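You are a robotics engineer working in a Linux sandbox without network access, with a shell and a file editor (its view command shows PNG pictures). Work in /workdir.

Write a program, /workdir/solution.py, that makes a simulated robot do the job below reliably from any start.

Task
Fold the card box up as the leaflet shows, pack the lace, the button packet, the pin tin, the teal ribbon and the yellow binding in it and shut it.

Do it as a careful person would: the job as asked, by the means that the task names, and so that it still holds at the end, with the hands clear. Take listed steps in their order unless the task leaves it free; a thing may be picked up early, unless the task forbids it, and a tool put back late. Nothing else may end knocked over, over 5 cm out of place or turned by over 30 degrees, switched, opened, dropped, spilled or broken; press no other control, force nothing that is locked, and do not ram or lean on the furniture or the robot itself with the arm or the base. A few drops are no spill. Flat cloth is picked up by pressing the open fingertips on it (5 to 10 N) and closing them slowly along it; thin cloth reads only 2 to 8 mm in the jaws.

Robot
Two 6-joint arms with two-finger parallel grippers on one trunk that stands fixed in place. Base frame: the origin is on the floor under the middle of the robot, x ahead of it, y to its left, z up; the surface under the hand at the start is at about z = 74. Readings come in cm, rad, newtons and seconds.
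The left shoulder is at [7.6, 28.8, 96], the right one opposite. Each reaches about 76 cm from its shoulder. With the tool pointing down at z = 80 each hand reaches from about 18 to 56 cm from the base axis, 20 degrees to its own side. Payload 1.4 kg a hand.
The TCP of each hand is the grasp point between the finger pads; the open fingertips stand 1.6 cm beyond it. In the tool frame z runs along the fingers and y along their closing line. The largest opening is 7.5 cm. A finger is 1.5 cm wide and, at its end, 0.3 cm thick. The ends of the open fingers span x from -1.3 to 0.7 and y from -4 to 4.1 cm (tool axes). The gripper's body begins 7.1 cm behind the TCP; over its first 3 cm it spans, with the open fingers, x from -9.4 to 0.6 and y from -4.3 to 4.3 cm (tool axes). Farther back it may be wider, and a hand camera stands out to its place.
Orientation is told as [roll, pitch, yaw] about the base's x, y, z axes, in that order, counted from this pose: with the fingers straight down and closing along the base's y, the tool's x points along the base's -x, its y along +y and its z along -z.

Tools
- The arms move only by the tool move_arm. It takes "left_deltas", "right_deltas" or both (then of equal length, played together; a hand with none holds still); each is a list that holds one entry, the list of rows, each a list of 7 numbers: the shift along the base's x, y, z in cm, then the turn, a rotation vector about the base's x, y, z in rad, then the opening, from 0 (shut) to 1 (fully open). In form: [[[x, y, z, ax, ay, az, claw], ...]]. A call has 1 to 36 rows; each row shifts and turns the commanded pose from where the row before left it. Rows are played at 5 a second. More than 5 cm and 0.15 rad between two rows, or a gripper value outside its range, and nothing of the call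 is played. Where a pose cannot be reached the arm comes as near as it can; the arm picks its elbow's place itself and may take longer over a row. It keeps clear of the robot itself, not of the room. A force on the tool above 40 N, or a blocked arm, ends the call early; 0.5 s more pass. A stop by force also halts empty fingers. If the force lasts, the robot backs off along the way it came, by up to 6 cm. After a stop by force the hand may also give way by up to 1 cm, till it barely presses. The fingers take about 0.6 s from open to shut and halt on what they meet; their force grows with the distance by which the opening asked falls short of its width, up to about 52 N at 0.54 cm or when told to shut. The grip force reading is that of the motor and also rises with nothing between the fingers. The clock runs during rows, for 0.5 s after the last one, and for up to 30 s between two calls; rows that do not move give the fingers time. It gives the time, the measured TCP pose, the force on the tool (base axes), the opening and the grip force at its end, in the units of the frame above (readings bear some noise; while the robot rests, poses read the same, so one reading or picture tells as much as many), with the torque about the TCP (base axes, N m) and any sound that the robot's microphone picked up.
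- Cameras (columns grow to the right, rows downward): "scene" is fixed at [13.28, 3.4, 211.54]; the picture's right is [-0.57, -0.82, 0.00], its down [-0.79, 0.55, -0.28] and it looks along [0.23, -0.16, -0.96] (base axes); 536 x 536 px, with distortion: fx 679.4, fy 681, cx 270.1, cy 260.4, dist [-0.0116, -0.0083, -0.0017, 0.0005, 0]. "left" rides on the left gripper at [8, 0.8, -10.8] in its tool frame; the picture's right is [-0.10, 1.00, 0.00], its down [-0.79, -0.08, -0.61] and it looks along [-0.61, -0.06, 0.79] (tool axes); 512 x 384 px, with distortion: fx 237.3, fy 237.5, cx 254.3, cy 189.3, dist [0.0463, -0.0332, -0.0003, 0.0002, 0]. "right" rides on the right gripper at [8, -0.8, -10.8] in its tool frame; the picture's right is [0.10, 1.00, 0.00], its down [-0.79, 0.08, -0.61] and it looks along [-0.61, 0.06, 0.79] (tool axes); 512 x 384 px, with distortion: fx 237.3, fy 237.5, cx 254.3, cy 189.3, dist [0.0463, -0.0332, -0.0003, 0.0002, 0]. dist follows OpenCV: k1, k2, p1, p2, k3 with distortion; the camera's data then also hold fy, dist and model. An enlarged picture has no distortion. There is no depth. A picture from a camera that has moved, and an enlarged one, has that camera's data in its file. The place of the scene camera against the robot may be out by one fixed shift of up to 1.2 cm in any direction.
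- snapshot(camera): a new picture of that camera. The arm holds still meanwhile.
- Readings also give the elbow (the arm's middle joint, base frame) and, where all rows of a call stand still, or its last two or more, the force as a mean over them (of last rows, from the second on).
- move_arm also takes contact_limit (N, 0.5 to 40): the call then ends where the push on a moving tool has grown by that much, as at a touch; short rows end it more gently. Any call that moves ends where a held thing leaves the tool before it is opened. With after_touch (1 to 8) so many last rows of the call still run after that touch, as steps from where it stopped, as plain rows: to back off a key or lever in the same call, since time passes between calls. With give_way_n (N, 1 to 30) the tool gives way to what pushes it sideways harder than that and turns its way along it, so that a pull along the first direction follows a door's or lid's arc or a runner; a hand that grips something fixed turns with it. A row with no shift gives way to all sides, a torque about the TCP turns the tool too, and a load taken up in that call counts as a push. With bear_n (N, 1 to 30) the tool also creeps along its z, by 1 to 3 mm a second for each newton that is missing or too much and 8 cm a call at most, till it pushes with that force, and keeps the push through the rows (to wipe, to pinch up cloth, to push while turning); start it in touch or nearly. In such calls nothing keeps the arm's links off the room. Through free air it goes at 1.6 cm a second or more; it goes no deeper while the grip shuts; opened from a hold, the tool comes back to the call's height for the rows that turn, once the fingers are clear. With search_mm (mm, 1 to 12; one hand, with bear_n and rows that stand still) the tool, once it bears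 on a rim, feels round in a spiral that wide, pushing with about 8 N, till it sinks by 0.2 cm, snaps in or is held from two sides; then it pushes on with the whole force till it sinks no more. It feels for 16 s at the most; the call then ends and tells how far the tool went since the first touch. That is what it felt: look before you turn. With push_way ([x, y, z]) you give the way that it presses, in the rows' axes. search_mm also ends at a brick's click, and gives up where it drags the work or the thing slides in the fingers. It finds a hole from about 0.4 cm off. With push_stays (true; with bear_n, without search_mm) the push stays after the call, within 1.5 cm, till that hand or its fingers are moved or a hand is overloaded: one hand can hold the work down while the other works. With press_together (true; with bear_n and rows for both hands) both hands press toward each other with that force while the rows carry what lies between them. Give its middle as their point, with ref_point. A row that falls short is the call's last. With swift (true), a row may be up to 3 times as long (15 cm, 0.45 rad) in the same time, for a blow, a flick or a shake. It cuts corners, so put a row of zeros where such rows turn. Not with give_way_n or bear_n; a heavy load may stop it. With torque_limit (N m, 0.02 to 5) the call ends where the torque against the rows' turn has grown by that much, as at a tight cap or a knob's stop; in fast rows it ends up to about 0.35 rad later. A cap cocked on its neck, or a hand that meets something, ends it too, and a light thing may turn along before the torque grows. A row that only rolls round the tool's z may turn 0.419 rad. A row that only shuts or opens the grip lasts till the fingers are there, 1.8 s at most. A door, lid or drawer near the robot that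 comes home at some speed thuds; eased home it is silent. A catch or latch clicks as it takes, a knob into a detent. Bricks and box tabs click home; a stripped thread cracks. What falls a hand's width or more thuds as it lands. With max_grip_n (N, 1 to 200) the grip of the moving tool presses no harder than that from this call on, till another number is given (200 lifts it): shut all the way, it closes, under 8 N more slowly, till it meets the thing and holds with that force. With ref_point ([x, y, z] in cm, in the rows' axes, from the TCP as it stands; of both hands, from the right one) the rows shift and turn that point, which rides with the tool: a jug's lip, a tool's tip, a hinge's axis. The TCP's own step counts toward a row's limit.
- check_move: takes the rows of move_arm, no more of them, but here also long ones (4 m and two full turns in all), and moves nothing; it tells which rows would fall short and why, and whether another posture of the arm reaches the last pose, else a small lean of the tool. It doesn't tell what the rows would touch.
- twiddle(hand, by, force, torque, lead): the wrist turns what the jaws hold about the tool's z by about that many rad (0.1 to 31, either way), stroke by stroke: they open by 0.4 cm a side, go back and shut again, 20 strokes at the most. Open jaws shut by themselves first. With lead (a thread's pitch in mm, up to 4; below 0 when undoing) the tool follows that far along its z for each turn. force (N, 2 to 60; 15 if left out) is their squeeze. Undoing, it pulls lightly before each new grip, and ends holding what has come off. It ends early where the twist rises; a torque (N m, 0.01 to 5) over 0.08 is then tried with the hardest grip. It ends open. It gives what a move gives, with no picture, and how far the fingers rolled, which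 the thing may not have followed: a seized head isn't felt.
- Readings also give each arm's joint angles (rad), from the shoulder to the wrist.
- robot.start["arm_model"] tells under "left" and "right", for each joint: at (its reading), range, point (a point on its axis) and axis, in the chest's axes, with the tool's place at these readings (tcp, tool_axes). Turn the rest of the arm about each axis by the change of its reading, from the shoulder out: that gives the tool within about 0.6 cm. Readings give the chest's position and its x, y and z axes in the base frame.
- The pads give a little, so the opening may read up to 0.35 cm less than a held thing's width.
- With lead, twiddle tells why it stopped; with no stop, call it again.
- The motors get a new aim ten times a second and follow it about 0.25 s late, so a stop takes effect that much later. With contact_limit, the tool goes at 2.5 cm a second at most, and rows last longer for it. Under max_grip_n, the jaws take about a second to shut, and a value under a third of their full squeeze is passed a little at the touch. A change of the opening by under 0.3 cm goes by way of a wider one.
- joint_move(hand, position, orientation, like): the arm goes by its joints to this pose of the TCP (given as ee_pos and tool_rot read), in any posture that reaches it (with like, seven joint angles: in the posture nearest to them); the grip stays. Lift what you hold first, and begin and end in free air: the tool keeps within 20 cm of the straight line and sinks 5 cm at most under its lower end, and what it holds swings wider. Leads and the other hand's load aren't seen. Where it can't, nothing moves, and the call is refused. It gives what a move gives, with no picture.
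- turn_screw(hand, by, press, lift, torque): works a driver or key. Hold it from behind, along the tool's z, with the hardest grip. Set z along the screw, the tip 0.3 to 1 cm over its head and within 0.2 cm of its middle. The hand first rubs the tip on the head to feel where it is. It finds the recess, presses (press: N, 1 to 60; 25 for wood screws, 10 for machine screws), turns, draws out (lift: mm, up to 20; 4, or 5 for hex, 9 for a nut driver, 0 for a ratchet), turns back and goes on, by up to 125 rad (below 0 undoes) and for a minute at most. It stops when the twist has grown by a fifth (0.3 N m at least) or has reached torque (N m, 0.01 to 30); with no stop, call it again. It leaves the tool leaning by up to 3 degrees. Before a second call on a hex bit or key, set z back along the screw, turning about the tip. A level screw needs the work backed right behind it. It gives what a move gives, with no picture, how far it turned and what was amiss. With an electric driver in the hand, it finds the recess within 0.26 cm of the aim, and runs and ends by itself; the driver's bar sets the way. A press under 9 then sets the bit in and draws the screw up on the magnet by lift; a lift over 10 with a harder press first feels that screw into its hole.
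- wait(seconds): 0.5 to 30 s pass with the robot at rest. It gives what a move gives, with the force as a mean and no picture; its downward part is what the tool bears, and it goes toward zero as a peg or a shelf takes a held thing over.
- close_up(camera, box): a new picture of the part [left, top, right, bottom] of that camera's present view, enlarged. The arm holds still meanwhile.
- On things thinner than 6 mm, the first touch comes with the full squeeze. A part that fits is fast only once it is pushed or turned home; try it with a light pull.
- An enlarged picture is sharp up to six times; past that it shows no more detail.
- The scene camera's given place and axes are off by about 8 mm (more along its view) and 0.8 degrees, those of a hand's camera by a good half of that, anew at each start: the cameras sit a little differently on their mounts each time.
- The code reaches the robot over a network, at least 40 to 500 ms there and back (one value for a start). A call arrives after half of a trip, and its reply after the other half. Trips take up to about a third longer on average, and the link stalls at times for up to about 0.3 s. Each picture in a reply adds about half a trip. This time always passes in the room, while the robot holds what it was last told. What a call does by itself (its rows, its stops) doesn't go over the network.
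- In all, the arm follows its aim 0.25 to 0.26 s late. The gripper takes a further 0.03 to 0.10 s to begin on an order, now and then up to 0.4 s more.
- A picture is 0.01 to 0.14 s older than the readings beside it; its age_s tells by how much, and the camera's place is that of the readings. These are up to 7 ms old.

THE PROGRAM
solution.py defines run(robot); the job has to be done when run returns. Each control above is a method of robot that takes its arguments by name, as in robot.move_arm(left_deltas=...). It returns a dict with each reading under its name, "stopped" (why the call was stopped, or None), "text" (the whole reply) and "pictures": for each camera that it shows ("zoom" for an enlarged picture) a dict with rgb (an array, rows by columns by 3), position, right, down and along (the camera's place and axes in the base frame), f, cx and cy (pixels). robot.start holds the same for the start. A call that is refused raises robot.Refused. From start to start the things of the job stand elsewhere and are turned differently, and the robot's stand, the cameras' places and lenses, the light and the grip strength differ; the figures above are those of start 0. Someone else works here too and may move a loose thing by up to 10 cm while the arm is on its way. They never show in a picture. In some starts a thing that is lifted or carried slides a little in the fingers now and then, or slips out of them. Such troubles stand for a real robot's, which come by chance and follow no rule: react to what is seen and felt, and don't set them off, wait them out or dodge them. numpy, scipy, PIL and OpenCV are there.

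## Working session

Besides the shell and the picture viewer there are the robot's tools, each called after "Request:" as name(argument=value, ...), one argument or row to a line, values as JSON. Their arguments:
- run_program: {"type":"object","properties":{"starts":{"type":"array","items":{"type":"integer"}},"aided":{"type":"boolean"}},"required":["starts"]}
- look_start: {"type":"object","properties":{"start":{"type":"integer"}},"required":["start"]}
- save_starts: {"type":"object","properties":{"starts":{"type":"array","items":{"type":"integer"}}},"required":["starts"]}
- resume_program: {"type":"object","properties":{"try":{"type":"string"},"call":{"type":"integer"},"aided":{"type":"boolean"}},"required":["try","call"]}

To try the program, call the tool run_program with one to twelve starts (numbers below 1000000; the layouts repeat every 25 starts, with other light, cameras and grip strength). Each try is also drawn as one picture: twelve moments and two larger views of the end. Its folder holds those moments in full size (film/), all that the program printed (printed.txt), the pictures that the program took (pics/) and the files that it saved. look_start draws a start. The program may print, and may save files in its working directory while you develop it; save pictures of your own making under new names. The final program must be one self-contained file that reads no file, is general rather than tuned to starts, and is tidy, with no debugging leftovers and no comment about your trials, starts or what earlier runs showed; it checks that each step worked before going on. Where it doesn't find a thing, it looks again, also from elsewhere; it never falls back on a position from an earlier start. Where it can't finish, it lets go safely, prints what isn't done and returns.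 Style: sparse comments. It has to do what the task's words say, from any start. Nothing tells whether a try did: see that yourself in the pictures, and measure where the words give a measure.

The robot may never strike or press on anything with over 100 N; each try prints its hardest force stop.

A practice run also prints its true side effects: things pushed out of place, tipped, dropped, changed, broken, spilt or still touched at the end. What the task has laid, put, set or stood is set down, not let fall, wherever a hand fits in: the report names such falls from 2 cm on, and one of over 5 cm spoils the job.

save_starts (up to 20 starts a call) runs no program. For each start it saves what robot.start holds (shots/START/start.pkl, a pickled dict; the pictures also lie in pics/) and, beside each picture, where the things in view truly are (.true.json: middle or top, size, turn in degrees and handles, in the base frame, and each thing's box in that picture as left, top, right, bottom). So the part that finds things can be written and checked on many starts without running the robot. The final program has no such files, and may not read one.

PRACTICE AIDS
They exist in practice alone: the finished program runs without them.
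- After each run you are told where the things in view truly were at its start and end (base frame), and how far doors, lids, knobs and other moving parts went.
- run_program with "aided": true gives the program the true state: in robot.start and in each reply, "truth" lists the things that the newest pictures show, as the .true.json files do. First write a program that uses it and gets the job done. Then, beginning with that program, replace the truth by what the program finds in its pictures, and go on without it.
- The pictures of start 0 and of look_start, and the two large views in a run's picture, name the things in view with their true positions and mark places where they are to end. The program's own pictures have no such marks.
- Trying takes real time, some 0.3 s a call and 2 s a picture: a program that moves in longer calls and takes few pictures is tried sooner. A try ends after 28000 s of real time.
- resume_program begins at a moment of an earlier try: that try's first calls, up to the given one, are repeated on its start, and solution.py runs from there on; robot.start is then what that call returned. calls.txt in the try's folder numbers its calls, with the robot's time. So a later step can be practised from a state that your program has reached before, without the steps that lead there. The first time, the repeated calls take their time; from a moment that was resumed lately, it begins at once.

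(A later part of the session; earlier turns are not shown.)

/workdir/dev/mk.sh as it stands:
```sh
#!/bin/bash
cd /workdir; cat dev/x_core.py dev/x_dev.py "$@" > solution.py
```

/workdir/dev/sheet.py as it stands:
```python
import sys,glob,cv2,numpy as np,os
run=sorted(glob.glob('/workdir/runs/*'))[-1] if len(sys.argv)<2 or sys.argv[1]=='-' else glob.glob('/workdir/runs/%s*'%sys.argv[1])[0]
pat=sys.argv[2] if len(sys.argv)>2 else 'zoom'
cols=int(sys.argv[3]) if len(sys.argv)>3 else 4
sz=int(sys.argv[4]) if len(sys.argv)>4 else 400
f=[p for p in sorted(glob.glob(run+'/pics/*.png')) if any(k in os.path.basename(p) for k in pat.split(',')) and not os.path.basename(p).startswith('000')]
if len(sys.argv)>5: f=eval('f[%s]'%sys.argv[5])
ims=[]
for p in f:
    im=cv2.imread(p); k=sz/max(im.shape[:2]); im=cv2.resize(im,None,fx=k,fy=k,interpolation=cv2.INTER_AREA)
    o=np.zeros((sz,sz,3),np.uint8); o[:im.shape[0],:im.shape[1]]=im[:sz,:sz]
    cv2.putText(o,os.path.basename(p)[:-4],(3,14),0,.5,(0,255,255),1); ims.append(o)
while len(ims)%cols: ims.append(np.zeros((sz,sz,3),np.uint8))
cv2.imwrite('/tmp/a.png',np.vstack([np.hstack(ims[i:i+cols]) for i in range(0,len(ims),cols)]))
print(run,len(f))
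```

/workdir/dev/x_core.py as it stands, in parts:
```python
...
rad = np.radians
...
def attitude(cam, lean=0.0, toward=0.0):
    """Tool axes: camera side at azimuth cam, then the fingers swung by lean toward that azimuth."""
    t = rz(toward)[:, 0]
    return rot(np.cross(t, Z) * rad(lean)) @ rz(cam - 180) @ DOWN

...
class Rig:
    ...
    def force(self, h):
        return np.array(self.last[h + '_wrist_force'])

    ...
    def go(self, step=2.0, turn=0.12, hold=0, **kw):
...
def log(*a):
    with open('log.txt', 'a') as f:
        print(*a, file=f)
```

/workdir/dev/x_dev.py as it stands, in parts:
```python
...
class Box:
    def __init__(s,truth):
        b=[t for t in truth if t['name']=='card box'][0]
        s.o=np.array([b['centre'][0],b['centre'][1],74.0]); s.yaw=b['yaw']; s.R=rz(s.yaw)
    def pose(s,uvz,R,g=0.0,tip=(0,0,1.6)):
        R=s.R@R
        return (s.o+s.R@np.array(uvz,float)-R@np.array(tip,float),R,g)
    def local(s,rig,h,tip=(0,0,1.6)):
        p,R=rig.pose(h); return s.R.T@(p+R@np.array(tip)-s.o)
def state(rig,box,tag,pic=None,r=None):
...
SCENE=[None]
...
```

Request:
run_program(
  starts=[14],
  aided=true,
)

```text
start 14: the program ran to its end; ended at 139 s after 42 calls; force stops 0; side effects: trim box is still touched; picture: runs/006_start14/film.png
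truly, at the start (base frame, cm): card box middle [40.1, -4.6, 74.1], turned 10.0 degrees; lace middle [35.9, 34.5, 74.9], turned 166.0 degrees; card box inside top [40.1, -4.4, 74.3], turned 10.0 degrees; button packet middle [62.3, 33.9, 74.9], turned -16.0 degrees; pin tin middle [60.5, -25.9, 74.9], turned -12.0 degrees; teal ribbon middle [42.0, -30.7, 74.9], turned 151.0 degrees; yellow binding middle [49.5, -43.3, 74.9], turned 73.0 degrees; card box left back ear middle [26.9, 3.7, 74.1], turned to 0.0 degrees (shut 90.0, open 0.0); card box left lid wing middle [26.0, 14.1, 74.1], turned to 0.0 degrees (shut 90.0, open 0.0); card box back wall middle [38.2, 5.8, 74.1], turned to -0.0 degrees (shut 90.0, open 0.0); card box left side middle [28.7, -6.6, 74.1], turned to 0.0 degrees (shut 90.0, open 0.0); card box lid middle [36.4, 15.7, 74.1], turned to 0.0 degrees (shut 90.0, open 0.0); card box left front ear middle [30.6, -17.2, 74.1], turned to -0.0 degrees (shut 90.0, open 0.0); card box front wall middle [42.0, -15.0, 74.1], turned to -0.0 degrees (shut 90.0, open 0.0); card box wall top middle [42.5, -17.7, 74.1], turned to -0.0 degrees (shut 90.0, open 0.0); card box lid flap middle [34.7, 25.2, 74.1], turned to 0.0 degrees (shut 90.0, open 0.0)
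truly, at the end (base frame, cm): card box middle [40.4, -4.9, 74.1], turned 10.0 degrees; lace middle [35.9, 34.5, 74.9], turned 166.0 degrees; card box inside top [40.4, -4.8, 74.3], turned 10.0 degrees; button packet middle [62.3, 33.9, 74.9], turned -16.0 degrees; pin tin middle [60.5, -25.9, 74.9], turned -12.0 degrees; teal ribbon middle [42.0, -30.7, 74.9], turned 151.0 degrees; yellow binding middle [49.5, -43.3, 74.9], turned 73.0 degrees; card box back wall middle [38.6, 5.5, 74.1], turned to 0.0 degrees (shut 90.0, open 0.0); card box left side middle [29.0, -7.0, 74.2], turned to 0.0 degrees (shut 90.0, open 0.0); card box left front ear middle [31.0, -17.5, 74.2], turned to 0.0 degrees (shut 90.0, open 0.0); card box right back ear middle [49.9, 7.5, 74.2], turned to 0.1 degrees (shut 90.0, open 0.0); card box right side middle [51.8, -2.9, 74.2], turned to 0.1 degrees (shut 90.0, open 0.0); card box left back ear middle [27.2, 3.4, 74.2], turned to 0.1 degrees (shut 90.0, open 0.0); card box lid middle [36.8, 15.4, 74.2], turned to -0.0 degrees (shut 90.0, open 0.0); card box front wall middle [42.3, -15.3, 74.2], turned to -0.0 degrees (shut 90.0, open 0.0); card box wall top middle [42.8, -18.0, 74.2], turned to -0.0 degrees (shut 90.0, open 0.0)
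truly, parts that move: card box left back ear turns from 90 (shut) to 0 (open) degrees: 0 at the start, 0 to 0.1 on the way, 0.1 at the end; card box left lid wing turns from 90 (shut) to 0 (open) degrees: 0 at the start, 0 to 0 on the way, 0 at the end; card box back wall turns from 90 (shut) to 0 (open) degrees: -0 at the start, -0 to 0.1 on the way, 0 at the end; card box left side turns from 90 (shut) to 0 (open) degrees: 0 at the start, 0 to 0.1 on the way, 0 at the end; card box lid turns from 90 (shut) to 0 (open) degrees: 0 at the start, -0.1 to 0 on the way, -0 at the end; card box left front ear turns from 90 (shut) to 0 (open) degrees: -0 at the start, -0 to 0.1 on the way, 0 at the end; card box front wall turns from 90 (shut) to 0 (open) degrees: -0 at the start, -0 to -0 on the way, -0 at the end; card box wall top turns from 90 (shut) to 0 (open) degrees: -0 at the start, -0 to -0 on the way, -0 at the end
```

```bash
cd /workdir; cat $(ls -d runs/* | tail -1)/log.txt; python3 dev/sheet.py - zoom 5 360
```

```text
over t5 |  | box [40.1, -4.6, 74.1] 10.0 0 | L [1.9  4.98 2.15] [-0.8 -0.5  0.3] R [-15.47  -3.86   2.07] [0.  0.  1.7]
hold t8 |  | box [40.2, -4.7, 74.1] 10.0 0 | L [1.89 4.82 0.51] [-0.7  1.8  8.8] R [-15.47  -3.86   2.07] [-0.1  0.1  0.2]
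down t9 |  | box [40.2, -4.7, 74.1] 10.0 0 | L [1.93 4.86 0.49] [-3.1  3.8 10.2] R [-15.17  -4.07   0.06] [-0.9  0.4 -0.4]
in t11 |  | box [40.2, -4.7, 74.1] 10.0 0 | L [1.94 4.84 0.49] [-2.5  1.9  7.7] R [-15.06  -4.13   0.02] [-7.8 -0.2 10.5]
arc10 t12 |  | box [40.2, -4.7, 74.1] 10.0 0 | L [1.93 4.84 0.5 ] [-3.1  2.5 10.6] R [-14.34  -4.13   0.34] [0.  0.4 0.1]
arc20 t14 |  | box [40.2, -4.7, 74.1] 10.0 0 | L [1.93 4.83 0.5 ] [-3.3  3.4 10.5] R [-13.71  -3.97   1.15] [-0.6  0.3 -0.5]
arc30 t15 |  | box [40.2, -4.7, 74.1] 10.0 0 | L [1.93 4.82 0.5 ] [-2.9  3.1  8.9] R [-13.3   -3.98   1.82] [ 1.3  0.1 -1.1]
off t17 |  | box [40.2, -4.7, 74.1] 10.0 0 | L [1.92 4.81 0.5 ] [-2.4  3.   9.6] R [-16.05  -3.98   1.9 ] [ 1.6  1.9 -2. ]
NOTE ["right hand out of reach, approached as far as the arm can: row 2 (row 2: the arm would meet the robot's body; short by 0.4 cm and 0.0 rad)"]
under t20 |  | box [40.2, -4.7, 74.1] 10.0 0 | L [1.96 4.77 0.51] [-2.8  2.8  9.1] R [-13.75  -4.18   0.29] [-4.2 -1.   4.3]
arc60 t22 |  | box [40.3, -4.7, 74.1] 10.0 0 | L [1.95 4.76 0.51] [-4.2  2.   9. ] R [-11.49  -4.26   3.05] [ 0.4  1.9 -1.5]
back t24 |  | box [40.3, -4.7, 74.1] 10.0 0 | L [1.96 4.76 0.51] [-3.   2.3  9.6] R [-13.18  -4.12   0.57] [ 0.1 -1.5  2.5]
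wait t30 |  | box [40.3, -4.8, 74.1] 10.0 0 | L [1.96 4.74 0.51] [-3.6  2.9 10.1] R [-13.22  -4.14   0.54] [-0.8 -0.2  0.1]
arc90 t32 |  | box [40.3, -4.8, 74.1] 10.0 0 | L [1.96 4.73 0.51] [-2.5  1.4  9.7] R [-9.52 -4.26  3.73] [-0.7 -0.7  0.4]
back t35 |  | box [40.3, -4.8, 74.1] 10.0 0 | L [1.97 4.72 0.51] [-1.8  3.1  9.3] R [-13.1   -4.07   0.62] [-0.2 -0.3  0.6]
wait t40 |  | box [40.3, -4.8, 74.1] 10.0 0 | L [1.95 4.71 0.5 ] [-3.3  2.6  9.9] R [-13.11  -4.07   0.62] [ 0.  -0.1  0.7]
arc110 t43 |  | box [40.3, -4.8, 74.1] 10.0 0 | L [1.95 4.69 0.5 ] [-2.1  2.9 10.3] R [-8.13 -4.27  3.56] [-2.6 -1.1  0.3]
back t46 |  | box [40.3, -4.8, 74.1] 10.0 0 | L [1.95 4.68 0.5 ] [-3.2  2.2  9.4] R [-13.07  -4.07   0.68] [ 0.3 -0.4  2. ]
wait t52 |  | box [40.3, -4.8, 74.1] 10.0 0 | L [1.96 4.67 0.5 ] [-2.8  3.1  9. ] R [-13.07  -4.08   0.68] [ 0.1 -0.7  0.2]
arc130 t55 |  | box [40.3, -4.8, 74.1] 10.0 0 | L [1.96 4.66 0.5 ] [-2.8  2.6  8.5] R [-7.19 -4.23  2.95] [-0.4 -0.4  0.1]
back t58 |  | box [40.3, -4.8, 74.1] 10.0 0 | L [1.97 4.66 0.5 ] [-2.5  2.3  9.7] R [-13.09  -4.09   0.54] [ 0.5 -0.4  1.1]
wait t64 |  | box [40.3, -4.8, 74.1] 10.0 0 | L [1.98 4.65 0.5 ] [-2.4  2.5  8.2] R [-13.09  -4.09   0.54] [0.3 0.  0.9]
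arc150 t68 |  | box [40.3, -4.8, 74.1] 10.0 0 | L [2.02 4.64 0.51] [-2.3  2.5  9.1] R [-6.33 -4.22  1.85] [-1.9 -2.1  1.3]
back t72 |  | box [40.3, -4.8, 74.1] 10.0 0 | L [2.02 4.63 0.51] [-2.   2.2  8.9] R [-13.17  -4.07   0.62] [-0.5 -0.1  2. ]
wait t77 |  | box [40.4, -4.9, 74.1] 10.0 0 | L [2.02 4.62 0.51] [-2.9  2.2  9.8] R [-13.18  -4.08   0.62] [-0.4 -0.3 -0.1]
wait t108 |  | box [40.4, -4.9, 74.1] 10.0 0 | L [2.02 4.55 0.48] [-2.3  2.7 10.2] R [-13.22  -4.08   0.59] [ 0.5 -0.2 -0.1]
wait t139 |  | box [40.4, -4.9, 74.1] 10.0 0 | L [2.06 4.51 0.49] [-3.3  2.   8.9] R [-13.23  -4.09   0.58] [-0.3 -0.6  0.5]
/workdir/runs/006_start14 14
```

View /tmp/a.png

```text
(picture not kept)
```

```bash
cd /workdir; cat >> dev/x_dev.py <<'EOF'
def hand_pic(rig,h,box=(106,60,406,285)):
    return rig.robot.close_up(camera=h,box=list(box))
EOF
cat > dev/e2.py <<'EOF'
def run(robot):
    SCENE[0]=robot.start['pictures']['scene']
    rig=Rig(robot); box=Box(robot.start['truth'])
    RL=attitude(90,30,-90); RR=attitude(270,10,0)
    sg=np.sign(-RR[0,1])
    def fin(u,z,w): return box.pose((u,-4,z),RR,w/7.5,tip=(0,sg*w/2,1.6))
    def st(tag,pic=False):
        r=hand_pic(rig,'right',(56,40,456,340)) if pic else None
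        state(rig,box,tag,r=r); log('    finger',box.local(rig,'right',(0,sg*rig.last['right_gripper_width']/2,1.6)),rig.last['right_gripper_width'])
    rig.go(left=box.pose((3,6,12),RL),right=fin(-14.6,10,7),step=3)
    rig.go(left=box.pose((3,6,2),RL),right=fin(-14.6,1.5,7))
    rig.go(left=box.pose((3,6,-1.5),RL),step=.5); st('hold')
    rig.go(right=fin(-14.6,-0.2,7),step=.5); st('down',1)
    rig.go(right=fin(-13.2,-0.1,4.2),hold=3); st('in',1)
    def arc(a,r,w=4.2): 
        return fin(-9.15-r*np.cos(rad(a)),r*np.sin(rad(a)),w)
    for a in (10,20,30):
        rig.go(right=arc(a,4.05),step=.4); st('arc%d'%a,1)
    rig.go(right=fin(-15,2,6),step=.5); st('off',1)
    rig.go(right=fin(-15,0.3,6),step=.5)
    rig.go(right=fin(-13,0.4,6),step=.5); st('under',1)
    for top in (60,90,110,130,150):
        rig.go(right=[arc(a,3.8,6) for a in range(10,top+1,10)],step=1); st('arc%d'%top,1)
        rig.go(right=[arc(a,3.8,6) for a in range(top,19,-10)],step=1); st('back')
        rig.last=robot.wait(seconds=5); st('wait')
    rig.last=robot.wait(seconds=30); st('wait',1)
    rig.last=robot.wait(seconds=30); st('wait',1)
EOF
dev/mk.sh dev/e2.py
```

```text
(no output)
```

Request:
run_program(
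  starts=[14],
  aided=true,
)

```text
start 14: the program ran to its end; ended at 137 s after 42 calls; force stops 0; side effects: trim box is still touched; picture: runs/007_start14/film.png
truly, at the start (base frame, cm): card box middle [40.1, -4.6, 74.1], turned 10.0 degrees; lace middle [35.9, 34.5, 74.9], turned 166.0 degrees; card box inside top [40.1, -4.4, 74.3], turned 10.0 degrees; button packet middle [62.3, 33.9, 74.9], turned -16.0 degrees; pin tin middle [60.5, -25.9, 74.9], turned -12.0 degrees; teal ribbon middle [42.0, -30.7, 74.9], turned 151.0 degrees; yellow binding middle [49.5, -43.3, 74.9], turned 73.0 degrees; card box left back ear middle [26.9, 3.7, 74.1], turned to 0.0 degrees (shut 90.0, open 0.0); card box left lid wing middle [26.0, 14.1, 74.1], turned to 0.0 degrees (shut 90.0, open 0.0); card box back wall middle [38.2, 5.8, 74.1], turned to -0.0 degrees (shut 90.0, open 0.0); card box left side middle [28.7, -6.6, 74.1], turned to 0.0 degrees (shut 90.0, open 0.0); card box lid middle [36.4, 15.7, 74.1], turned to 0.0 degrees (shut 90.0, open 0.0); card box left front ear middle [30.6, -17.2, 74.1], turned to -0.0 degrees (shut 90.0, open 0.0); card box front wall middle [42.0, -15.0, 74.1], turned to -0.0 degrees (shut 90.0, open 0.0); card box wall top middle [42.5, -17.7, 74.1], turned to -0.0 degrees (shut 90.0, open 0.0); card box lid flap middle [34.7, 25.2, 74.1], turned to 0.0 degrees (shut 90.0, open 0.0)
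truly, at the end (base frame, cm): card box middle [40.9, -5.2, 74.1], turned 11.0 degrees; lace middle [35.9, 34.5, 74.9], turned 166.0 degrees; card box inside top [40.9, -5.0, 74.3], turned 11.0 degrees; button packet middle [62.3, 33.9, 74.9], turned -16.0 degrees; pin tin middle [60.5, -25.9, 74.9], turned -12.0 degrees; teal ribbon middle [42.0, -30.7, 74.9], turned 151.0 degrees; yellow binding middle [49.5, -43.3, 74.9], turned 73.0 degrees; card box back wall middle [38.9, 5.2, 74.1], turned to 0.0 degrees (shut 90.0, open 0.0); card box left side middle [29.5, -7.4, 74.2], turned to 0.2 degrees (shut 90.0, open 0.0); card box left front ear middle [31.6, -17.9, 74.2], turned to -0.0 degrees (shut 90.0, open 0.0); card box right back ear middle [50.2, 7.3, 74.2], turned to 0.1 degrees (shut 90.0, open 0.0); card box right side middle [52.2, -3.0, 74.2], turned to 0.1 degrees (shut 90.0, open 0.0); card box front wall middle [42.9, -15.6, 74.2], turned to -0.0 degrees (shut 90.0, open 0.0); card box lid middle [36.9, 15.1, 74.2], turned to -0.0 degrees (shut 90.0, open 0.0); card box left back ear middle [27.5, 2.9, 74.2], turned to 0.1 degrees (shut 90.0, open 0.0); card box wall top middle [43.4, -18.3, 74.2], turned to -0.0 degrees (shut 90.0, open 0.0)
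truly, parts that move: card box left back ear turns from 90 (shut) to 0 (open) degrees: 0 at the start, 0 to 0.1 on the way, 0.1 at the end; card box left lid wing turns from 90 (shut) to 0 (open) degrees: 0 at the start, 0 to 0 on the way, 0 at the end; card box back wall turns from 90 (shut) to 0 (open) degrees: -0 at the start, -0 to -0 on the way, 0 at the end; card box left side turns from 90 (shut) to 0 (open) degrees: 0 at the start, 0 to 0.2 on the way, 0.2 at the end; card box lid turns from 90 (shut) to 0 (open) degrees: 0 at the start, 0 to 0 on the way, -0 at the end; card box left front ear turns from 90 (shut) to 0 (open) degrees: -0 at the start, -0 to -0 on the way, -0 at the end; card box front wall turns from 90 (shut) to 0 (open) degrees: -0 at the start, -0 to -0 on the way, -0 at the end; card box wall top turns from 90 (shut) to 0 (open) degrees: -0 at the start, -0 to -0 on the way, -0 at the end
```

```bash
cd /workdir; cut -d'|' -f1,2,4 $(ls -d runs/* | tail -1)/log.txt | sed 's/ L \[.*R \[[^]]*\]//' | paste - - ; python3 dev/sheet.py - zoom 5 360
```

```text
NOTE ['right hand out of reach, approached as far as the arm can: row 6 (row 6: the arm would meet the other arm; short by 0.8 cm and 0.087 rad)']	hold t6 |  | [ 0.3 -0.4  0.3]
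    finger [-14.66  -4.08   1.48] 6.99	down t8 |  | [-0.4 -1.7  3.8]
    finger [-14.68  -4.06  -0.04] 6.99	in t10 |  | [-1.  -0.3  1.9]
    finger [-13.62  -4.39  -0.04] 4.19	arc10 t11 |  | [-0.5  0.1 -0.4]
    finger [-13.53  -4.29   0.4 ] 4.19	arc20 t12 |  | [ 1.4  0.6 -1.3]
    finger [-13.23  -4.23   1.15] 4.19	arc30 t14 |  | [-0.6  0.3 -0.3]
    finger [-12.97  -4.25   1.69] 4.19	off t15 |  | [ 1.8  1.6 -1.1]
    finger [-15.06  -4.19   1.75] 5.96	under t18 |  | [-0.2  0.1 -0.3]
    finger [-13.06  -4.07   0.37] 5.96	arc60 t20 |  | [-0.8 -0.4 -0.9]
    finger [-11.28  -4.3    2.95] 5.96	back t22 |  | [0.3 0.6 0.6]
    finger [-12.61  -4.17   1.35] 5.96	wait t28 |  | [-0.2 -0.5 -0.2]
    finger [-12.62  -4.17   1.34] 5.96	arc90 t30 |  | [-2.2 -0.5  0.3]
    finger [-9.29 -4.16  3.77] 5.96	back t33 |  | [-0.5  0.   1.2]
    finger [-12.69  -4.05   1.38] 5.96	wait t38 |  | [ 0.  -0.6  0.2]
    finger [-12.73  -4.     1.38] 5.96	arc110 t41 |  | [-0.6 -0.5  0.1]
    finger [-7.9  -4.14  3.58] 5.96	back t44 |  | [1.8 1.2 0.8]
    finger [-12.74  -3.95   1.37] 5.96	wait t50 |  | [0.6 0.2 0.3]
    finger [-12.74  -3.98   1.35] 5.96	arc130 t53 |  | [ 0.  -0.2  0.3]
    finger [-6.86 -4.26  2.87] 5.96	back t56 |  | [-0.3 -0.5  0.3]
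    finger [-12.62  -4.14   1.4 ] 5.96	wait t62 |  | [ 0.3 -0.2  0.9]
    finger [-12.69  -4.08   1.29] 5.96	arc150 t66 |  | [-1.6 -1.4 -0.4]
    finger [-6.16 -4.2   1.89] 5.96	back t69 |  | [-0.7 -0.5  1.6]
    finger [-12.69  -3.98   1.34] 5.96	wait t75 |  | [ 0.4 -0.2  1.2]
    finger [-12.7   -3.97   1.34] 5.96	wait t106 |  | [ 0.1 -0.5  0.4]
    finger [-12.73  -4.02   1.29] 5.96	wait t136 |  | [-0.6 -0.3  0. ]
    finger [-12.79  -4.04   1.29] 5.96	
/workdir/runs/007_start14 14
```

View /tmp/a.png

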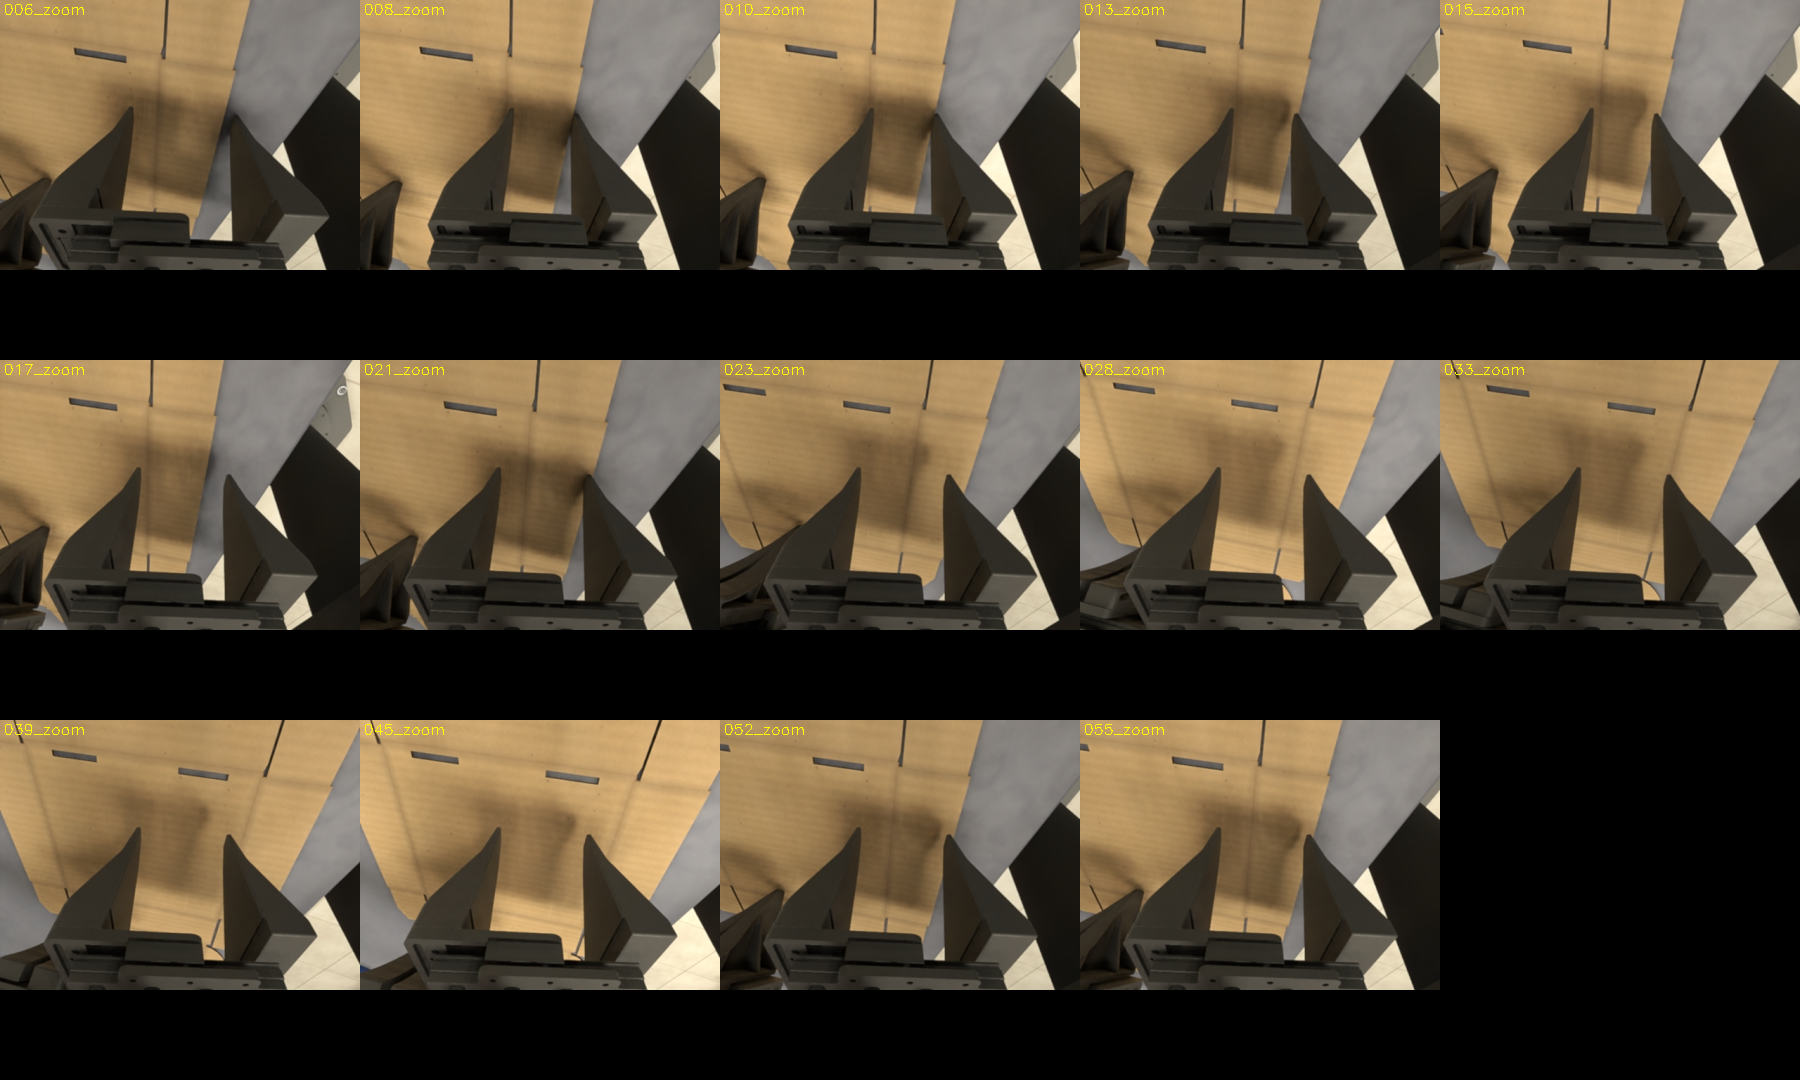

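```bash
cd /workdir; cat >> dev/x_dev.py <<'EOF'
def ang(rig,name,r=None):
    for t in (r or rig.last).get('truth',[]):
        if t['name']=='card box '+name: return t['now']
def rebox(rig,box):
    if any(t['name']=='card box' for t in rig.last.get('truth',[])): box.__init__(rig.last['truth'])
import pickle
DATA=[]
_play=Rig.play
def play2(self,rows,**kw):
    ok=_play(self,rows,**kw)
    if ok and not kw:
        DATA.append({'cmd':dict(self.cmd),'r':{k:v for k,v in self.last.items() if k not in('pictures','truth','text')}})
        pickle.dump((self.robot.start['arm_model'],DATA),open('data.pkl','wb'))
    return ok
Rig.play=play2
EOF
cat > dev/e2.py <<'EOF'
def run(robot):
    SCENE[0]=robot.start['pictures']['scene']
    rig=Rig(robot); box=Box(robot.start['truth'])
    RL=attitude(110,25,-70); RR=attitude(270,10,0)
    sg=np.sign(-RR[0,1])
    def fin(u,z,w): return box.pose((u,-4,z),RR,w/7.5,tip=(0,sg*w/2,1.6))
    def st(tag,pic=False):
        r=hand_pic(rig,'right',(230,110,430,260)) if pic else None
        rebox(rig,box)
        log(tag,ang(rig,'left side'),box.o,'fin',box.local(rig,'right',(0,sg*rig.last['right_gripper_width']/2,1.6)),rig.force('right'),'L',rig.force('left'))
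    def arc(a,r,w=4.2): 
        return fin(-9.15-r*np.cos(rad(a)),r*np.sin(rad(a)),w)
    rig.go(left=box.pose((3,7,12),RL),right=fin(-14.6,10,7),step=3)
    rig.go(left=box.pose((3,7,2),RL),right=fin(-14.6,1.5,7))
    rig.go(left=box.pose((3,7,0.4),RL),step=.5)
    rig.go(left=rig.cmd['left'],hold=10,bear_n=12,push_stays=True,push_way=[0,0,-1]); st('hold')
    for push in (1.0,1.5,2.0,2.5):
        rig.go(right=fin(-14.6,1.5,7.5))
        rig.go(right=fin(-14.6,-0.2,7.5),step=.5); st('down')
        w=7.5-2*(0.65+push)
        rig.go(right=fin(-13.95+push,-0.1,w),hold=3); st('in %.1f'%push,1)
        for a in (5,10,20,30):
            rig.go(right=fin(-9.15-4.8*np.cos(rad(a))+push,4.8*np.sin(rad(a)),w),step=.3); st('  arc%d'%a,a==10)
        if (ang(rig,'left side') or 0)>5: break
    else: return
    rig.go(right=fin(-15,2,6),step=.5); st('off',1)
    rig.go(right=fin(-15,0.3,6),step=.5)
    rig.go(right=fin(-13,0.4,6),step=.5); st('under',1)
    for top in (60,90,110,130,150):
        rig.go(right=[arc(a,3.8,6) for a in range(10,top+1,10)],step=1); st('arc%d'%top,1)
        rig.go(right=[arc(a,3.8,6) for a in range(top,19,-10)],step=1); st('back')
        rig.last=robot.wait(seconds=5); st('wait')
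    rig.last=robot.wait(seconds=30); st('wait',1)
    rig.last=robot.wait(seconds=30); st('wait')
EOF
dev/mk.sh dev/e2.py
```

```text
(no output)
```

Request:
run_program(
  starts=[14],
  aided=true,
)

```text
start 14: the program ran to its end; ended at 55 s after 40 calls; force stops 0; side effects: trim box is still touched; picture: runs/008_start14/film.png
truly, at the start (base frame, cm): card box middle [40.1, -4.6, 74.1], turned 10.0 degrees; lace middle [35.9, 34.5, 74.9], turned 166.0 degrees; card box inside top [40.1, -4.4, 74.3], turned 10.0 degrees; button packet middle [62.3, 33.9, 74.9], turned -16.0 degrees; pin tin middle [60.5, -25.9, 74.9], turned -12.0 degrees; teal ribbon middle [42.0, -30.7, 74.9], turned 151.0 degrees; yellow binding middle [49.5, -43.3, 74.9], turned 73.0 degrees; card box left back ear middle [26.9, 3.7, 74.1], turned to 0.0 degrees (shut 90.0, open 0.0); card box left lid wing middle [26.0, 14.1, 74.1], turned to 0.0 degrees (shut 90.0, open 0.0); card box back wall middle [38.2, 5.8, 74.1], turned to -0.0 degrees (shut 90.0, open 0.0); card box left side middle [28.7, -6.6, 74.1], turned to 0.0 degrees (shut 90.0, open 0.0); card box lid middle [36.4, 15.7, 74.1], turned to 0.0 degrees (shut 90.0, open 0.0); card box left front ear middle [30.6, -17.2, 74.1], turned to -0.0 degrees (shut 90.0, open 0.0); card box front wall middle [42.0, -15.0, 74.1], turned to -0.0 degrees (shut 90.0, open 0.0); card box wall top middle [42.5, -17.7, 74.1], turned to -0.0 degrees (shut 90.0, open 0.0); card box lid flap middle [34.7, 25.2, 74.1], turned to 0.0 degrees (shut 90.0, open 0.0)
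truly, at the end (base frame, cm): card box middle [44.8, -6.1, 74.1], turned 22.0 degrees; lace middle [35.9, 34.5, 74.9], turned 166.0 degrees; card box inside top [44.8, -6.0, 74.3], turned 22.0 degrees; button packet middle [62.3, 33.9, 74.9], turned -16.0 degrees; pin tin middle [60.5, -25.9, 74.9], turned -12.0 degrees; teal ribbon middle [42.0, -30.7, 74.9], turned 151.0 degrees; yellow binding middle [49.5, -43.3, 74.9], turned 73.0 degrees; card box back wall middle [40.8, 3.6, 74.1], turned to 0.1 degrees (shut 90.0, open 0.0); card box left side middle [34.1, -10.5, 74.2], turned to 0.0 degrees (shut 90.0, open 0.0); card box left front ear middle [38.2, -20.5, 74.2], turned to 0.1 degrees (shut 90.0, open 0.0); card box right back ear middle [51.5, 8.0, 74.2], turned to 0.1 degrees (shut 90.0, open 0.0); card box right side middle [55.5, -1.8, 74.2], turned to 0.2 degrees (shut 90.0, open 0.0); card box lid middle [37.0, 13.0, 74.2], turned to -0.1 degrees (shut 90.0, open 0.0); card box front wall middle [48.8, -15.9, 74.2], turned to 0.2 degrees (shut 90.0, open 0.0); card box left back ear middle [30.2, -0.8, 74.2], turned to 0.2 degrees (shut 90.0, open 0.0); card box wall top middle [49.9, -18.5, 74.2], turned to 0.0 degrees (shut 90.0, open 0.0)
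truly, parts that move: card box left back ear turns from 90 (shut) to 0 (open) degrees: 0 at the start, 0 to 0.2 on the way, 0.2 at the end; card box left lid wing turns from 90 (shut) to 0 (open) degrees: 0 at the start, 0 to 0 on the way, -0 at the end; card box back wall turns from 90 (shut) to 0 (open) degrees: -0 at the start, -0 to 0.1 on the way, 0.1 at the end; card box left side turns from 90 (shut) to 0 (open) degrees: 0 at the start, 0 to 0.7 on the way, 0 at the end; card box lid turns from 90 (shut) to 0 (open) degrees: 0 at the start, -0.1 to 0 on the way, -0.1 at the end; card box left front ear turns from 90 (shut) to 0 (open) degrees: -0 at the start, -0 to 0.1 on the way, 0.1 at the end; card box front wall turns from 90 (shut) to 0 (open) degrees: -0 at the start, -0 to 0.3 on the way, 0.2 at the end; card box wall top turns from 90 (shut) to 0 (open) degrees: -0 at the start, -0 to -0 on the way, 0 at the end
```

```bash
cd /workdir; cat $(ls -d runs/* | tail -1)/log.txt; python3 dev/sheet.py - zoom 6 280
```

```text
NOTE ['right hand out of reach, approached as far as the arm can: row 5 (row 5: the arm would meet the other arm; short by 0.5 cm and 0.052 rad)']
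NOTE ['right hand out of reach, approached as far as the arm can: row 1 (row 1: the arm would meet the other arm; short by 1.4 cm and 0.087 rad)']
hold 0.0 [40.3 -4.8 74. ] fin [-13.    -3.46  20.65] [-0.6  0.1  0. ] L [-4.8  2.9 13.3]
down 0.0 [40.3 -4.8 74. ] fin [-14.57  -4.05  -0.06] [-0.2 -0.6  4.9] L [-4.6  3.4 12.5]
in 1.0 0.1 [40.9 -5.  74. ] fin [-14.2   -3.87  -0.05] [-1.2 -1.8  4.7] L [-4.   3.4 12.3]
  arc5 0.0 [41.2 -5.2 74. ] fin [-14.04  -3.85   0.13] [-0.4 -0.2 -0.2] L [-4.7  3.5 13.4]
  arc10 0.0 [41.3 -5.3 74. ] fin [-13.57  -4.04   0.43] [-0.1 -0.1 -0.5] L [-6.4  4.7 14.1]
  arc20 0.0 [41.4 -5.3 74. ] fin [-13.08  -4.09   1.34] [ 0.6  0.7 -0.7] L [-4.5  3.9 13.3]
  arc30 0.0 [41.4 -5.3 74. ] fin [-12.71  -4.12   1.94] [-0.4  1.2 -0.6] L [-4.7  3.4 12.5]
down 0.0 [41.4 -5.3 74. ] fin [-14.66  -3.99  -0.06] [ 0.  -1.   1.6] L [-7.2  5.5 16.2]
in 1.5 0.0 [42.  -5.4 74. ] fin [-14.2   -3.79  -0.07] [-0.6 -1.1  2.7] L [-4.9  4.2 15.2]
  arc5 0.0 [42.3 -5.5 74. ] fin [-14.03  -4.18  -0.01] [-1.9 -0.7  0.3] L [-4.   2.7 10.9]
  arc10 0.2 [42.5 -5.6 74. ] fin [-14.06  -4.01   0.17] [-1.1 -0.6 -2.4] L [-3.8  3.9 12.8]
  arc20 0.2 [42.5 -5.6 74. ] fin [-12.63  -4.02   1.2 ] [ 0.7  0.7 -0.6] L [-3.6  3.4 11.8]
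  arc30 0.2 [42.5 -5.6 74. ] fin [-12.22  -4.04   1.88] [-0.9 -0.2 -0.2] L [-3.9  3.6 12.5]
down 0.2 [42.5 -5.6 74. ] fin [-14.65  -3.96  -0.07] [-0.8  0.1  3.5] L [-3.9  3.6 11.9]
in 2.0 0.0 [43.1 -5.7 74. ] fin [-14.03  -3.99  -0.05] [-1.8  0.   3.5] L [-2.1  2.6 12.2]
  arc5 0.0 [43.4 -5.8 74. ] fin [-14.04  -3.98  -0.03] [-1.9  0.6 -1.4] L [-2.8  3.9 14. ]
  arc10 0.4 [43.7 -6.  74. ] fin [-14.04  -3.62   0.08] [-1.2 -1.9 -1.6] L [-3.8  2.9 13. ]
  arc20 0.7 [43.8 -6.  74. ] fin [-12.21  -4.05   1.24] [-0.9 -0.3 -1.2] L [-3.3  4.2 14.1]
  arc30 0.7 [43.8 -6.  74. ] fin [-11.66  -4.02   2.04] [-0.7 -0.7 -0.4] L [-3.2  4.1 14.1]
down 0.7 [43.8 -6.  74. ] fin [-14.67  -4.06  -0.09] [ 0.5 -0.9  3. ] L [-3.   2.6 14.8]
in 2.5 0.0 [44.2 -6.  74. ] fin [-13.91  -4.08   0.01] [-2.6 -1.2  4. ] L [-3.5  3.2 12.3]
  arc5 0.0 [44.4 -6.  74. ] fin [-13.94  -4.04   0.08] [-3.  -0.9  1.5] L [-2.7  3.2 12.4]
  arc10 0.0 [44.8 -6.1 74. ] fin [-13.96  -3.85   0.16] [-1.7 -1.2 -0.4] L [-2.4  1.8 11.4]
  arc20 0.0 [44.8 -6.1 74. ] fin [-11.74  -4.01   1.12] [-0.1 -0.6 -0.8] L [-3.1  3.  12.2]
  arc30 0.0 [44.8 -6.1 74. ] fin [-11.14  -3.96   1.92] [-0.3 -0.5 -0.7] L [-2.7  1.6 11.5]
/workdir/runs/008_start14 8
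```

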